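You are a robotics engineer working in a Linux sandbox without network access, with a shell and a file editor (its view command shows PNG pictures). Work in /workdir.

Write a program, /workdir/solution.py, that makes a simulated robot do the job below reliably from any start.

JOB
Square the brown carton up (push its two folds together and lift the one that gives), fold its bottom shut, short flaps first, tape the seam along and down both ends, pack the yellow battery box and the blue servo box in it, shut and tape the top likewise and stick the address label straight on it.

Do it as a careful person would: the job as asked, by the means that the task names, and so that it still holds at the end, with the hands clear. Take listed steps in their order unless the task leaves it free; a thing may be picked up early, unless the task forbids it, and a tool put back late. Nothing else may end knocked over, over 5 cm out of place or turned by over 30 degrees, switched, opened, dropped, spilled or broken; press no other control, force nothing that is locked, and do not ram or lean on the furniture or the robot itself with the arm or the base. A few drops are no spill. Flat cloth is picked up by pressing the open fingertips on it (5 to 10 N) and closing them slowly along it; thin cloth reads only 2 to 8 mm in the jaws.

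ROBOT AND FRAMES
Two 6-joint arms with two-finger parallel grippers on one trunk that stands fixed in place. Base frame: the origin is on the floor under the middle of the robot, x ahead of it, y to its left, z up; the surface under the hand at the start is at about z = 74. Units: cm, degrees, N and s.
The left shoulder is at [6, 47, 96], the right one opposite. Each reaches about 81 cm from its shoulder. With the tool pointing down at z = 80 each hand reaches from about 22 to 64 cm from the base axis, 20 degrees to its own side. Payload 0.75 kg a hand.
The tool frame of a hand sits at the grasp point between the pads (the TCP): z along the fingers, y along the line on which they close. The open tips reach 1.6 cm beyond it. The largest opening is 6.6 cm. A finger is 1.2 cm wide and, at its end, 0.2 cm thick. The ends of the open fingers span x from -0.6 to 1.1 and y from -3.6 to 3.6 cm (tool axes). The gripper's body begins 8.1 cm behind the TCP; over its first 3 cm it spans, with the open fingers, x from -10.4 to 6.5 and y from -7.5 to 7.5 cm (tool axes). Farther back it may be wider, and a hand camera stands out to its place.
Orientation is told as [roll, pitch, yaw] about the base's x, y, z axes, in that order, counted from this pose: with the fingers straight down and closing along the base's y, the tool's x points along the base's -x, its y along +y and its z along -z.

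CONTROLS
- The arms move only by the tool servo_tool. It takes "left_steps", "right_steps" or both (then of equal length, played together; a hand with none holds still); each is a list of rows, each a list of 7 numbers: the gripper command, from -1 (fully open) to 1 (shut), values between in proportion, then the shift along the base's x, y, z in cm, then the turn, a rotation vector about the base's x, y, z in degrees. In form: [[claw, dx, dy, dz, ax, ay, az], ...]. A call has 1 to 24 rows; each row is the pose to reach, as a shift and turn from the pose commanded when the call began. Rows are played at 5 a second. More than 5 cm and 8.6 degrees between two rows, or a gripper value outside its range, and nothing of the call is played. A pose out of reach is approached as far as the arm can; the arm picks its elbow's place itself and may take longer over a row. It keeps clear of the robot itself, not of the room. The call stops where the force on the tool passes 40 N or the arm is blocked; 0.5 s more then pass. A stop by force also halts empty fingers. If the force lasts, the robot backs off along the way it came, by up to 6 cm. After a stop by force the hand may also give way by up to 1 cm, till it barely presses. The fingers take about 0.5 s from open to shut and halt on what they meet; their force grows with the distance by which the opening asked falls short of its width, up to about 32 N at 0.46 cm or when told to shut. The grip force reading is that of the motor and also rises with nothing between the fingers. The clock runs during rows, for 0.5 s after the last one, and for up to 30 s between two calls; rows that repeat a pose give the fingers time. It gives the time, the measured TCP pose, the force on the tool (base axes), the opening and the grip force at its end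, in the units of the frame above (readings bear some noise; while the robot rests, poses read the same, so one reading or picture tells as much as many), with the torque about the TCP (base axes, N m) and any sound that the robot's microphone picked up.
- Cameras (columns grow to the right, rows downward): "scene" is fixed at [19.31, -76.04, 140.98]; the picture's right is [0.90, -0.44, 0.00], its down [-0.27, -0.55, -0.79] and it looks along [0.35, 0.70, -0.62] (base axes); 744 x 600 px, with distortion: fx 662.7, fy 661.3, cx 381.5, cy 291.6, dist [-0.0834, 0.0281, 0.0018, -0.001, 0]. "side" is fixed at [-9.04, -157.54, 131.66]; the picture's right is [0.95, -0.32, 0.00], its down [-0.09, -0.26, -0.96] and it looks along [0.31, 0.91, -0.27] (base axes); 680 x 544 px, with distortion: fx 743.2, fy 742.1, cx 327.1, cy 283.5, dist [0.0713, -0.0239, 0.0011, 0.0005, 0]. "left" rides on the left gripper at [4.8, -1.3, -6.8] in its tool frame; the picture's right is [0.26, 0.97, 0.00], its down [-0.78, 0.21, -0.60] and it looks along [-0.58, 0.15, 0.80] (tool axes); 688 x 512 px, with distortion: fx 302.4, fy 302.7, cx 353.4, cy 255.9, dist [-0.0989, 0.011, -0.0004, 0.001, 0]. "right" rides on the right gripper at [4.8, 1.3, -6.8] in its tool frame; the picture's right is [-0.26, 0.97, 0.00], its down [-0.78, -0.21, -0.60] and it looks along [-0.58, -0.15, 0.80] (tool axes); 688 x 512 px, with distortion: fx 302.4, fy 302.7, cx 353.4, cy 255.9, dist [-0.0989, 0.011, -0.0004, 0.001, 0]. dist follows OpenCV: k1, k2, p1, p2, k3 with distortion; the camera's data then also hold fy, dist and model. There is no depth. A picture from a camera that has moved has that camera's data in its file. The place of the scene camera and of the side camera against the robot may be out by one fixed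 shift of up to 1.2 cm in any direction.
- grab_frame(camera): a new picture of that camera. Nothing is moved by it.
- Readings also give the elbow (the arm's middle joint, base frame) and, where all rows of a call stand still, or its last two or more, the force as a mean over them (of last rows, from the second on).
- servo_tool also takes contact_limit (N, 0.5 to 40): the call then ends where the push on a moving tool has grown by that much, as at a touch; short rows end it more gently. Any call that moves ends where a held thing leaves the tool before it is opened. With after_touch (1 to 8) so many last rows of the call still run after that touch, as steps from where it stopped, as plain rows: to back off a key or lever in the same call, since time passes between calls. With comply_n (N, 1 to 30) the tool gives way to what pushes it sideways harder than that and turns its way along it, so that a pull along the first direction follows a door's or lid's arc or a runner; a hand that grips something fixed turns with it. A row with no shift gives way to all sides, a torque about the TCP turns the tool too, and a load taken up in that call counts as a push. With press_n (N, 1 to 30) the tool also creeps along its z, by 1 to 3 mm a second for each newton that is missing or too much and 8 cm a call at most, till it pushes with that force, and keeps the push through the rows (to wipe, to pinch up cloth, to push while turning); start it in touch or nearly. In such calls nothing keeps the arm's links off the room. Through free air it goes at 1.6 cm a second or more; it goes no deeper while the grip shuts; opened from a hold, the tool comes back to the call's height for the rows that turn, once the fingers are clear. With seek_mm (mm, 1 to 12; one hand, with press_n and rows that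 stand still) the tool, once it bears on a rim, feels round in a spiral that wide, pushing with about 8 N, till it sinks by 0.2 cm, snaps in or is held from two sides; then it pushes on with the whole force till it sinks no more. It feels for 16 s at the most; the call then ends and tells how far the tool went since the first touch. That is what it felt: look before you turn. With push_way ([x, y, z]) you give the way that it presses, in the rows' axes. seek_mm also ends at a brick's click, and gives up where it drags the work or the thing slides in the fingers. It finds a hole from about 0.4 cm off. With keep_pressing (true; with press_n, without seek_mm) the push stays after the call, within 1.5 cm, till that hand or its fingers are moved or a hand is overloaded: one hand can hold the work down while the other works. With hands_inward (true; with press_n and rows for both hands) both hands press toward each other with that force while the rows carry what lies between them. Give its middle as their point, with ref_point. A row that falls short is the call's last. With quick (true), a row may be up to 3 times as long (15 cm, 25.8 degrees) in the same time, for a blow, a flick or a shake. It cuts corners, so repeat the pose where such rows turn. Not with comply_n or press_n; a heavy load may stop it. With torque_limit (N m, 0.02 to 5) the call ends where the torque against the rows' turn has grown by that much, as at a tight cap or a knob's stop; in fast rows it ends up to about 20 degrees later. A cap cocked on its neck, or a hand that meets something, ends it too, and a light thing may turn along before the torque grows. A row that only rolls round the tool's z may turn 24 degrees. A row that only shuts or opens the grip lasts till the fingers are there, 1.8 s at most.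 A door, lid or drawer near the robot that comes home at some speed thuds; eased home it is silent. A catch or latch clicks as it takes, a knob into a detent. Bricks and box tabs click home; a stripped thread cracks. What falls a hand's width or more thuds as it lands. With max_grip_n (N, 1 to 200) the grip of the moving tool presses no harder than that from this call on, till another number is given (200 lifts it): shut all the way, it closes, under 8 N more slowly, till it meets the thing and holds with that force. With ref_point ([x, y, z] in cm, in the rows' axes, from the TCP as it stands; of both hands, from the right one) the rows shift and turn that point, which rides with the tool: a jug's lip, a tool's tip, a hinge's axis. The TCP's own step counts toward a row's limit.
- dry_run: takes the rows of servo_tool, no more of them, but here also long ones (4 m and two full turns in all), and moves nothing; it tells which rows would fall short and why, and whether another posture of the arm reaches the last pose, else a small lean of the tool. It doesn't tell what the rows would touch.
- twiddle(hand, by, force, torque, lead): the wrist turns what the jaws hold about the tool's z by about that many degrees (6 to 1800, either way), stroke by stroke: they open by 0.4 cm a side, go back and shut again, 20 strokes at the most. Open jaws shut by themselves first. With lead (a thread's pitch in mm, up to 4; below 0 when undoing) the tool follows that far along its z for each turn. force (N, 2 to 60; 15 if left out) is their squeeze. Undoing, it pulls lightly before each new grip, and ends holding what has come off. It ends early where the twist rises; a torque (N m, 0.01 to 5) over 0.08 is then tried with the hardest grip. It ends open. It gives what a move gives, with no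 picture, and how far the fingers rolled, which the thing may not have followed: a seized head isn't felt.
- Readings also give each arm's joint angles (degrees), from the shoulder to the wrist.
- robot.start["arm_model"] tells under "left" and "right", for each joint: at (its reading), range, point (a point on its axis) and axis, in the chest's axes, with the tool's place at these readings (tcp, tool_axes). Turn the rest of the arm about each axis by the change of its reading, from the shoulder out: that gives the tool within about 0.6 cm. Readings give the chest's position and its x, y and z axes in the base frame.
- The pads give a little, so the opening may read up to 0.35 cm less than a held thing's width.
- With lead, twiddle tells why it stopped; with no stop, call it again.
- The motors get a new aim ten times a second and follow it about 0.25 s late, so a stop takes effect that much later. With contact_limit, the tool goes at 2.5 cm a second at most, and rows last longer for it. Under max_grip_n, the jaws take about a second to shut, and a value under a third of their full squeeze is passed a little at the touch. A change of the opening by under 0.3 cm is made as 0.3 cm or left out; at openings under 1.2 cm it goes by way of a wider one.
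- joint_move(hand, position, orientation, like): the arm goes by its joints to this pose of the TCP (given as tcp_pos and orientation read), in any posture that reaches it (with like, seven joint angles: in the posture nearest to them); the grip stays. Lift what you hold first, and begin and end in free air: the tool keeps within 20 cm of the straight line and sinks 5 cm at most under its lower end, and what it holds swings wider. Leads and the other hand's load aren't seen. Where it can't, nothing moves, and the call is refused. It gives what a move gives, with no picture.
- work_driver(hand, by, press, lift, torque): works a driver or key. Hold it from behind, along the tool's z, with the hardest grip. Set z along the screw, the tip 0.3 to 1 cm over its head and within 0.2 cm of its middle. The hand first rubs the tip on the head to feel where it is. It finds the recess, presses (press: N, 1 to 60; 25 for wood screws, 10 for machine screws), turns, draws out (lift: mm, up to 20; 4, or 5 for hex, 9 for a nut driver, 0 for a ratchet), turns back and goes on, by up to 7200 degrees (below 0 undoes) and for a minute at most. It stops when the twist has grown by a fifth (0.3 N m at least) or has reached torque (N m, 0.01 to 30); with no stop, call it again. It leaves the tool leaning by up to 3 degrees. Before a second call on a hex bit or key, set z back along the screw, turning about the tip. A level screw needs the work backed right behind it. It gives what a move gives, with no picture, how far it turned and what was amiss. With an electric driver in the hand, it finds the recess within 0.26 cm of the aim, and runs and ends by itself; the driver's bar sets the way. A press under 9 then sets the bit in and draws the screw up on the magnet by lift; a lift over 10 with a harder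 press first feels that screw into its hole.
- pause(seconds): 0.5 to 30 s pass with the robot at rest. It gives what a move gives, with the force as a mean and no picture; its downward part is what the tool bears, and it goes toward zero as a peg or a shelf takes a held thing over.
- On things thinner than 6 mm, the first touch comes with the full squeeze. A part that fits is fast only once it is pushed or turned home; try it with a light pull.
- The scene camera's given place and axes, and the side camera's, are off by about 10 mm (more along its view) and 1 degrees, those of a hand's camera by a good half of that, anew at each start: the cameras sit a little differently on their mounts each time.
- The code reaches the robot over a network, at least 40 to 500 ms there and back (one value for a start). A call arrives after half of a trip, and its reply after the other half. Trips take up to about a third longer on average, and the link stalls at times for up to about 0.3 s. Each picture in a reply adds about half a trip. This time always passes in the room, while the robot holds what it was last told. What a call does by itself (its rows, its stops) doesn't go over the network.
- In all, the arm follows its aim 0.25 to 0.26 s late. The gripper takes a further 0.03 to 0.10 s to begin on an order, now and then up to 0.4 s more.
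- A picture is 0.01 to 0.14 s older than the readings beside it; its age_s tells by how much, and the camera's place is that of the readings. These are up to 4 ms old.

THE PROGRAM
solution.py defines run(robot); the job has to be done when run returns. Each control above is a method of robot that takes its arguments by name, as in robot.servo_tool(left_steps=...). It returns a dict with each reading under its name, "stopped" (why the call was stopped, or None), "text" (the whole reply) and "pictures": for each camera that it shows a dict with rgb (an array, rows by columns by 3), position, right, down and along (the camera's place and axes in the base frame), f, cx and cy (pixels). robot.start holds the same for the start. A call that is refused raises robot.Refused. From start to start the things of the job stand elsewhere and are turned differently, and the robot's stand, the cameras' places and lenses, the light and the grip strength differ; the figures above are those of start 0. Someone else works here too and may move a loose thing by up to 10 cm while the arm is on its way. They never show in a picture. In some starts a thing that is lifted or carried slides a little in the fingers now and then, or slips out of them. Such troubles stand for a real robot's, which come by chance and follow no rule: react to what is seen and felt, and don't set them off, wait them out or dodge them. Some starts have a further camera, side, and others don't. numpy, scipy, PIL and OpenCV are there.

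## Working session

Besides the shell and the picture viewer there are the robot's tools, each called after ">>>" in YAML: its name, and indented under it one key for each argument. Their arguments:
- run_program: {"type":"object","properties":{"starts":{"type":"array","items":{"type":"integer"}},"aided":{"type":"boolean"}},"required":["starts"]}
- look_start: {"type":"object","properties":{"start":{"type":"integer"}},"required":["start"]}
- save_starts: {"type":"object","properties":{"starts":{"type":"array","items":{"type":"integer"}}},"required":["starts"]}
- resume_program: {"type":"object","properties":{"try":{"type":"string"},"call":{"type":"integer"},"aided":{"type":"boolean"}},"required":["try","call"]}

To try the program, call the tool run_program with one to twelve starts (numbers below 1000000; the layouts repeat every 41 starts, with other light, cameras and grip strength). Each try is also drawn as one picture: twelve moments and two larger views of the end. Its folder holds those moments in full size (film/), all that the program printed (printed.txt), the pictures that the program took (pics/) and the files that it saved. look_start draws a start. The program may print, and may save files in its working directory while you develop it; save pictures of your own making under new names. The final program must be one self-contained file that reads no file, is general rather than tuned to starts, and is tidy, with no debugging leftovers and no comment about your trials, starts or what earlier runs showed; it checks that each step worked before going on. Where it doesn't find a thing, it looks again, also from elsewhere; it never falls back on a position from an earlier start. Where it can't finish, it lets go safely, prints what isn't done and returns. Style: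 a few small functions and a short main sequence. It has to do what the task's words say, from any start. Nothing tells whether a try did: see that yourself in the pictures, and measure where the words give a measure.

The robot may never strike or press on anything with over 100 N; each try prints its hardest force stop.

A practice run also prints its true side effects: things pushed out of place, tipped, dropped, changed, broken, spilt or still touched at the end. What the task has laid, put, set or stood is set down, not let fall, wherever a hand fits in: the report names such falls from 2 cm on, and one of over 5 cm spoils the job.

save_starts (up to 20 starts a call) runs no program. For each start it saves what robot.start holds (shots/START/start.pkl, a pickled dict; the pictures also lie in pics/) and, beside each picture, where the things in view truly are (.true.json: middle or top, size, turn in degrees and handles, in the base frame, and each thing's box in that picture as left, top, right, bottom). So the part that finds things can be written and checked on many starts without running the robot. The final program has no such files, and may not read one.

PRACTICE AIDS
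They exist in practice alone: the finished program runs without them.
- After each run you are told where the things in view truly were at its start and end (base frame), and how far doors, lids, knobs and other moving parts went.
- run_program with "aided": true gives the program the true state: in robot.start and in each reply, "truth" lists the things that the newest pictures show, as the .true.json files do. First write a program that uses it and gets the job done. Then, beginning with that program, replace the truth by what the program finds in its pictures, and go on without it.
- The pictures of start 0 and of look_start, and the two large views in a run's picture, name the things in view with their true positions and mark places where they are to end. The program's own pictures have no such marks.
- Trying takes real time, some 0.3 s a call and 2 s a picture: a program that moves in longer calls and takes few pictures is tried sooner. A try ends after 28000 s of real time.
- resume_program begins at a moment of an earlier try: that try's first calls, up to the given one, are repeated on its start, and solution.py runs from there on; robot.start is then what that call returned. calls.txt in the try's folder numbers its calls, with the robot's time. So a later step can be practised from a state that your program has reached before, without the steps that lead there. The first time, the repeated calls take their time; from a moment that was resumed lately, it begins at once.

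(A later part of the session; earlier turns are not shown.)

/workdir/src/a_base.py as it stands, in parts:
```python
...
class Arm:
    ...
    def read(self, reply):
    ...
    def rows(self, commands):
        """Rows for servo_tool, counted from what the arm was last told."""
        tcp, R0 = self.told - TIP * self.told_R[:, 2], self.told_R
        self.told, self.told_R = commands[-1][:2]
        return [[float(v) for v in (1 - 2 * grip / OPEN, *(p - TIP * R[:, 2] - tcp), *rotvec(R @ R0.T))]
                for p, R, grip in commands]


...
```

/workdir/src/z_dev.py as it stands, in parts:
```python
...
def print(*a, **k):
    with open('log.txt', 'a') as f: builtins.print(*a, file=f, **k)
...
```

```bash
cd /workdir && cat > t13.py <<'E'
import glob, re, sys, numpy as np
for d in sorted(glob.glob('runs/' + sys.argv[1] + '_*')):
    t = open(d + '/log.txt').read(); out = []
    for seg in re.findall(r'seat \[.*?tape \[.*?\] \[.*?\]', t, re.S):
        rip = {k: v.count('rip') for k, v in re.findall(r'!\[(\d+)\]\s+heard: (.*)', seg)}; rows = re.findall(r'\[(\d+)\]\s+aim\((.*?)\) hand\((.*?)\) F\((.*?)\)', seg)
        legs = re.findall(r'float64\((.*?)\)', seg)[-2:]
        i = next((k for k, r in enumerate(rows) if r[1].startswith('-11.5')), None)
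        if i is None: continue
        j = next(k for k, r in enumerate(rows) if k > i and r[1].startswith('-14'))
        pat = lambda rs: ''.join(str(rip.get(r[0], '.')) for r in rs)
        seat = [float(x) for x in seg[6:seg.index(']')].split()]
        h = rows[0][2].split(); n = rows[j - 1][2].split()
        out.append(f"{seat[0]:.0f},{seat[1]:3.0f} {pat(rows[:6])} {h[0]},{h[2]} F{rows[0][3].split()[0]:>2} {pat(rows[i - 1:j + 1]):7} {n[0]},{n[2]} {'/'.join(legs)}")
    print(d[-3:], ' | '.join(out))
E
python3 t13.py '12[89]'; python3 t13.py 130
```

```text
231 47, -0 111... 10.5,-4.1 F13 ...1.1. -9.8,-3.8 6.5/6.5 | 50, -1 1.1... 10.6,-3.8 F11 ..1.1.  -9.9,-2.2 8.0/8.0
236 47, -4 1.1... 10.6,-4.4 F13 ..1.1.  -10.1,-3.5 6.5/6.5 | 44, -8 1.1... 10.5,-4.3 F13 ..1...  -10.0,-2.7 8.0/8.0
244 47, -5 111... 10.7,-4.5 F13 ..1.1.  -10.4,-3.8 6.5/6.2 | 47, -4 1.1... 10.5,-4.4 F12 ..1.1.  -10.4,-2.8 8.0/8.0
245 49, -1 1.1... 10.5,-4.4 F13 ..1.1.  -10.4,-3.7 6.5/6.2 | 50,  0 1.11.. 10.5,-4.0 F12 ..1...  -10.2,-2.5 8.0/8.0
249 47, -0 ..1... 10.3,-4.7 F11 ....1... -9.6,-3.7 4.5/6.7 | 47, -1 1..... 10.1,-4.5 F10 ...1.2. -9.4,-2.9 8.0/8.0
250 45, -9 .1.... 10.4,-4.1 F11 ..1.1.  -10.1,-3.3 4.2/6.7 | 44, -9 1.1... 10.3,-4.4 F11 ..1.1.  -10.0,-2.7 8.0/8.0
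251 51,  0 1.1... 10.5,-4.3 F11 ..1.1.  -10.3,-3.9 4.5/6.5 | 46, -5 1.1... 9.9,-4.3 F10 ...1.2. -9.7,-2.8 8.0/8.0
252 49, -0 1.1... 11.0,-4.6 F15 ..1.1.  -10.3,-3.9 6.5/6.5 | 49, -0 1.1... 10.8,-4.2 F13 ..1...  -10.3,-2.7 8.0/8.0
253 47, -1 ..1... 10.3,-5.0 F12 ...1... -9.7,-3.7 4.5/6.7 | 47, -4 1..... 10.2,-4.2 F10 ..1.1.  -9.8,-2.5 8.0/8.0
254 50, -0 ..11.. 10.4,-5.1 F12 .1....... -9.4,-4.0 4.2/4.5 | 48, -1 1.11.. 10.6,-4.5 F13 ..1..1  -10.5,-2.9 8.0/8.0
255 48, -0 1.1... 10.7,-5.0 F13 ...1... -9.4,-3.6 6.5/6.5 | 47, -1 1.1... 10.3,-4.2 F11 ...1.1. -9.6,-2.5 8.0/8.0
256 54, -2 .11... 10.9,-5.2 F15 .1....... -9.5,-3.8 4.5/2.5 | 47, -3 .11..1 10.6,-5.0 F13 ..11..  -10.7,-3.7 6.5/6.5 | 47, -2 1.1... 10.6,-4.5 F13 ..1...  -10.5,-2.9 8.0/8.0
257 47, -3 ..1... 10.7,-5.1 F13 ..1.1.  -10.1,-3.8 4.7/6.5 | 48, -1 1.1... 10.6,-4.4 F11 ..1...  -10.3,-3.0 8.0/4.7
258 50, -0 ..1... 10.8,-5.1 F15 ..1.1.  -10.6,-3.8 4.5/6.5 | 49, -0 1.1... 10.6,-4.3 F13 ..1...  -10.4,-2.8 8.0/4.7
259 49, -0 ..1... 10.4,-4.8 F11 ...1.1. -9.5,-3.3 4.5/6.5 | 50,  0 1.1... 10.3,-4.3 F10 ...1.1. -9.7,-2.8 8.0/8.0
260 48, -0 ..1... 10.8,-5.1 F14 ..1.1.  -10.3,-3.9 4.5/6.7 | 47, -4 1.1... 10.5,-4.6 F11 ..1.1.  -10.1,-2.8 8.0/8.0
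261 49, -0 1.1.1. 10.5,-4.1 F11 ..1.1.  -10.1,-3.5 6.5/6.2 | 49, -1 1.1... 10.4,-4.4 F13 ..1.1.  -10.3,-2.8 8.0/8.0
262 49, -0 ..1... 10.1,-4.5 F11 .....1... -9.1,-3.8 4.2/6.5 | 48, -1 1.1... 10.2,-4.1 F11 ...1.2. -9.4,-2.7 8.0/8.0
263 45, -9 ..1... 10.4,-4.3 F11 ...1.1. -9.7,-3.7 4.2/6.5 | 42, -8 1.11.. 10.4,-4.2 F10 ..1.1.  -10.4,-3.0 8.0/8.0
264 47, -3 1111.. 10.8,-4.5 F14 ..1.1.  -10.2,-3.6 6.5/6.5 | 46, -5 1.1... 10.6,-4.3 F11 .11.1.  -9.9,-2.6 8.0/8.0
265 47, -4 1.1... 10.8,-4.2 F13 ..1.1.  -10.0,-3.3 4.5/6.5 | 49, -1 1.1... 10.8,-4.1 F12 ..1.1.  -10.2,-2.7 8.0/8.0
266 49,  0 1.1... 10.5,-4.5 F13 ..1.1.  -10.5,-3.9 6.5/6.5 | 48, -1 1.1... 10.5,-4.1 F12 .11...  -10.3,-2.6 8.0/8.0
267 50, -0 ..1... 10.8,-4.5 F13 ..1.1.  -10.4,-4.0 4.5/6.5 | 48, -2 1.11.. 10.6,-4.3 F12 ..1.1.  -10.3,-2.9 8.0/8.0
268 46, -4 ..1... 10.0,-4.3 F11 ......1.. -9.0,-3.5 4.2/6.5 | 47, -3 ...... 10.1,-4.4 F10 ...1... -9.4,-2.6 8.0/4.7
```

```bash
cd /workdir && ls && ls src final old | head -60
```

```text
b.sh
ba.py
ba2.py
ba3.py
cam.py
chk.py
crop.py
dev.py
e.py
e_flip.py
e_flip2.py
e_tip.py
e_tip2.py
ed1.py
ed2.py
ed3.py
ed4.py
ed5.py
final
final.py
fit.py
gun.py
k2.py
k3.py
kin.py
l.sh
lay.py
lay2.py
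legs.py
lib.py
m.sh
mock.py
mont.py
o.py
off.py
old
pick_survey.py
pics
probe.pk
probe.py
rep.py
runs
s.py
shots
solution.py
src
start0
summ.py
t.py
t10.py
t11.py
t12.py
t13.py
t2.py
t3.py
t4.py
t5.py
t6.py
t7.py
t8.py
t9.py
tp.py
v
final:
solution.py
solution_v1.py

old:
cam.py
dev.py
gun.py
lib.py
src_v1
src_w11a
src_w18
tp.py

src:
a_base.py
b_sight.py
c_fit.py
d_things.py
e_clear.py
f_square.py
g_flaps.py
h_tape.py
i_pack.py
j_label.py
k_main.py
z_dev.py
```

```bash
cd /workdir && cat src/h_tape.py
```

```text
# ---------------------------------------------------------------- taping

ROLLER = np.array([14.15, -5.05, 2.9])      # on the gun
ROLL = np.concatenate([ring((3.3, 0.9), 3.8, 5.4), ring((3.3, 0.9), 5.4, 5.3), ring((3.3, 0.9), 5.4, 0.5)[[6, 9, 10]]])
SEAT = np.array([45, -5, 0, 0, 0.0])        # the lifted gun swings in the fingers till it rests on the hand


def in_hand(seat, points):
    """The gun's axes and these points of it in the tool's frame; seat: its swing, its twist and its shift."""
    axes = FLIP @ DOWN @ turn(Y, seat[0]) @ turn(X, seat[1])
    return axes, (points - (-6.1, -1.7, 2) + seat[2:]) @ axes.T - 2.1 * UP


def see_seat(bot):
    """Looks how the gun sits in the right hand."""
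    view = photo(bot, bot.R)
    keep('hang', [view])  #DEV
    p, R = view.hand
    seat, score = fit([view], lambda x: np.array([p + in_hand(seat, ROLL)[1] @ R.T for seat in x]), SEAT,
                      (4, 3, 0.7, 0.15, 0.4), 4000, 0.3)
    print('   seat', seat, round(score, 2))  #DEV
    if score < 0.5 or bot.R.width < 1.6:
        raise Trouble('the gun does not sit in the hand as it should')
    return seat


def swinging(gun, angle):
    """The hand's pose when the gun is lifted by that angle with its front end on the table."""
    return (gun.at(*GUN_GRIP) + 20 * (1 - cos(angle)) * gun.u + 20 * sin(angle) * UP,
            turn(UP, gun.pose[2]) @ DOWN @ FLIP)


def turn_gun_over(bot):
    """A gun that lies on its back is hung from the end of its handle, turned round and laid down again."""
    arm, gun, R = bot.R, Frame(bot.parking['gun']), DOWN @ FLIP
    grip_gun(bot, 0, 12, find_overturned_gun, OVERTURNED_GUN, GUN_END)
    bot.check(bot.move(arm, arm.aim + 33 * UP, step=1.2, free=True))
    shot(bot, 'hung')  #DEV
    bot.grip(arm, SHUT)
    path = [(gun.at(u, -1.7, height), turn(Y, -lean) @ R, SHUT) for u, height, lean in
            ((2, 31, 35), (0, 27, 35), (-6, 24, 25), (-11.5, 17, 10), (-11.5, 1.9, 0))]
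    bot.travel({arm: path[0]})
    shot(bot, 'tilted')  #DEV
    bot.check(bot.go({arm: path}, step=0.8))
    shot(bot, 'laid')  #DEV
    let_go(bot, arm, 4.6)
    bot.places['gun'] = gun.pose


def rescue_gun(bot):
    """Brings a gun that has slipped from the hand back to where it is kept, right side up."""
    withdraw(bot, bot.R)
    pose = find_gun(look(bot, bot.R, locate(bot, 'gun', find_fallen_gun).at(0, 0, 2), 32))
    if pose is None:
        turn_gun_over(bot)
    elif np.any(np.abs(pose - bot.parking['gun']) > (5, 5, 10)):
        slide_gun(bot, bot.parking['gun'])


def lift_gun(bot):
    """The right hand lifts the gun in a light grip, so that it swings into its seat, and again if it slips out."""
    for _ in range(3):
        try:
            gun = grip_gun(bot, 180, 12)
            bot.check(bot.go({bot.R: [swinging(gun, a) for a in (15, 30, 45, 55)]}, step=1.2))
            bot.grip(bot.R, SHUT)
            bot.check(bot.move(bot.R, bot.R.aim + 13 * UP, free=True))
            return
        except Trouble as trouble:
            print(trouble)
            failed(bot)  #DEV
            rescue_gun(bot)
    raise Trouble('the gun does not stay in the fingers')


def lay_gun(bot):
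    gun = Frame(bot.parking['gun'])
    p, R = swinging(gun, 50)
    bot.places['gun'] = gun.pose
    try:
        bot.travel({bot.R: (p + 14 * UP, R, SHUT)})
        bot.reach({bot.R: [(p + 3 * UP,)]})
        bot.check(bot.go({bot.R: [swinging(gun, a) for a in (45, 30, 15, 2)]}, step=0.8))
        let_go(bot, bot.R, 4.6)
    except Trouble as trouble:
        print(trouble)
        failed(bot)  #DEV
        with contextlib.suppress(Trouble):
            rescue_gun(bot)


def rolling(carton, seat, u, up, tilt, v=0.0, skew=0.0):
    """The hand's pose when the gun's roller is at this place from the middle of the seam, its handle tilted up."""
    axes, roller = in_hand(seat, ROLLER)
    R = turn(UP, skew) @ turn(carton.v, tilt) @ np.column_stack([carton.u, UP, -carton.v]) @ axes.T
    return carton.at(u, v, carton.rim + CARD + up) - R @ roller, R, SHUT


def run_tape(bot, carton):
    """Rolls a strip up the far end, along the seam and down the near end, and cuts it."""
    def roll(*stops, step=0.6):
        """Tells whether tape was heard to come off the roll."""
        bot.heard = ''
        for stop in stops:
            bot.check(bot.go({R: [rolling(carton, seat, *stop)]}, step=step, sweep=3))
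            gt(bot, '')  #DEV
        return 'rip' in bot.heard

    L, R = bot.arms
    bot.carton = carton  #DEV
    bot.travel({R: rolling(carton, SEAT, 15, 7, 78, -12)})
    bot.reach({R: [rolling(carton, SEAT, 15, 5, 78)]})
    seat = see_seat(bot)
    bot.seat = seat  #DEV
    start, end = -4.5, -3.6 if carton.rim == ON_FLAPS else -2.7     # how far down the two ends it goes
    for u in (8.4, 7.6, 6.8):
        bot.reach({R: [rolling(carton, seat, 14.5, start, 78)]}, step=1.5)
        if roll((u, start, 78), (u - 0.3, start + 1, 78), (u - 0.3, -1.5, 78), (u, 0.3, 78)):
            break
        roll((14.5, 0, 78))
    else:
        raise Trouble('the tape does not take hold')
    roll((9.4, 1.6, 78), (8.4, 1.2, 78))
    if not roll((8.4, -1, 78), (0.5, -1, 75)):
        raise Trouble('no tape comes off along the seam')
    bot.taped, bot.flaps[[RIGHT, LEFT]] = True, 90
    aside = (*HOLD, 1), (-4, 5, 1), (-1, 5.2, 1), (-1, 5.2, -3)
    bot.check(bot.go({L: [holding_down(carton, *stop) for stop in aside]}, step=0.7))
    gt(bot, 'L aside')  #DEV
    roll((-5, -0.8, 72), (-11, -0.8, 72), (-12.5, 0.7, 72), (-13.5, 0.7, 60), (-14, 0.7, 45), (-14, 0.5, 28), step=1)
    touched = roll((-14, -1.2, 28, 0.9, 5), (-11.5, -1.3, 28, 0.9, 5))
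    for u, *askew in ((-9.7, 0.9, 5), (-9.1, 0.9, 5), (-9.1, 2.5, 16), (-8.5, 1.7, 11)):
        if roll((u, -1.3, 28, *askew)) or touched:      # against the wall, the gun gives sideways in the fingers
            break
    roll((u, -1.8, 28, *askew), (u + 0.2, end, 28, *askew))
    roll((-14, end, 28, *askew), (-17.5, -1, 40), (-17.5, 5, 60), step=1)
    roll((-5, 8, 78, -20), step=2.5)


def see_tape(bot, carton):
    """How far down both ends the strip runs unbroken from the middle of the seam; below 0 it ends before the rim."""
    half = np.r_[0:9.3:0.25, 11.3:18.4:0.25]
    along, v = np.meshgrid(np.r_[-half[::-1], half], (-5, -4.5, -4, 4, 4.5, 5, -1, -0.5, 0, 0.5, 1))
    down = np.abs(along) - LENGTH / 2 - CARD
    points = (carton.at(0, 0, carton.rim + CARD) + v[..., None] * carton.v - np.maximum(down, 0)[..., None] * UP
              + np.clip(along, -LENGTH / 2 - CARD, LENGTH / 2 + CARD)[..., None] * carton.u)
    contrast = 0
    make_way(bot, bot.R)
    for end in (1, -1):
        view, = look(bot, bot.R, carton.at(end * LENGTH / 2, 0, carton.rim - 1), 23 - 2 * end,
                     0.3 * carton.v - (1.05 * end + 0.15) * carton.u - UP)
        cv2.imwrite(f'{bot.robot.calls}_leg{end}.png', view.rgb[..., ::-1])  #DEV
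        colour = np.log(view.sample(cv2.GaussianBlur(view.rgb, (0, 0), 1), points) + 8.0)
        redness = colour[..., 0] - colour[..., 2]
        step = ndimage.median_filter(np.median(redness[6:], 0) - np.median(redness[:6], 0), 5)
        contrast = np.maximum(contrast, step * (end * along[0] > -LENGTH / 2))
    print('   tape', contrast[::5], [down[0, (contrast < 0.12) & (along[0] * end > 0)].min(initial=8).round(1) for end in (1, -1)])  #DEV
    return down[0, contrast < 0.12].min(initial=8)


def shut_and_tape(bot):
    if not bot.taped and min(bot.flaps) > 80:
        bot.flaps[[RIGHT, LEFT]] = 50       # let go before they were taped, they have sprung back
    if bot.L.busy: bot.flaps[[RIGHT, LEFT]] = 89  #DEV
    carton = shut_long_flaps(bot)
    ck(bot, 'mid')  #DEV
    lift_gun(bot)
    try:
        run_tape(bot, carton)
    except Trouble:
        bot.R.rest()
        bot.move(bot.R, point(bot.R.aim, 112) - 4 * carton.v, step=1.5, free=True)
        raise
    finally:
        lay_gun(bot)
    withdraw(bot, bot.L)
    carton = see_standing(bot)
    leg = see_tape(bot, carton)
    if leg < 3.5:
        bot.taped = leg > -9
        raise Trouble('the tape does not run along the seam and down both ends')
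```

```bash
cd /workdir && cat src/k_main.py
```

```text
# ---------------------------------------------------------------- the job

def return_gun(bot):
    """Slides the gun back to where it lay, or as little to the right of that as the carton leaves room."""
    for shift in np.arange(0, 3.1, 0.5):
        goal = bot.places['home'] - shift * Y
        if clearance(bot, placed(ROLL, goal[None])[0, :, 0] * [1, 1, 0] + (TABLE + 3) * UP, 'gun') > 2.5:
            break
    slide_gun(bot, goal)


def clear_hands(bot):
    stand_aside(bot, *bot.arms)


STEPS = [('finding the things', take_stock), ('moving the tape gun aside', park_gun),
         ('moving the boxes aside', park_boxes), ('squaring the carton up', square_up),
         ('standing it up', stand_up), ('folding the short bottom flaps', shut_short_flaps),
         ('shutting and taping the bottom', shut_and_tape), ('turning the carton over', turn_over),
         ('packing the yellow box', pack_yellow), ('packing the blue box', pack_blue),
         ('folding the short top flaps', shut_short_flaps), ('shutting and taping the top', shut_and_tape),
         ('sticking the label on', stick_label), ('putting the tape gun back', return_gun),
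         ('taking the hands away', clear_hands)]


def attempt(bot, step, tries=4):
    """Does a step, and does it again where it has not worked. Tells whether it has worked."""
    for _ in range(tries):
        try:
            step(bot)
            return True
        except Exception as trouble:        # refused calls and failed fits count, too
            print(trouble)
            failed(bot)  #DEV
            for arm in bot.arms:
                    withdraw(bot, arm)
    return False


def run(robot):
    bot = Bot(robot)
    for k, (_, step) in enumerate(STEPS):
        if not attempt(bot, step):
            print('Not done:', ', '.join(name for name, _ in STEPS[k:]))
            return
```

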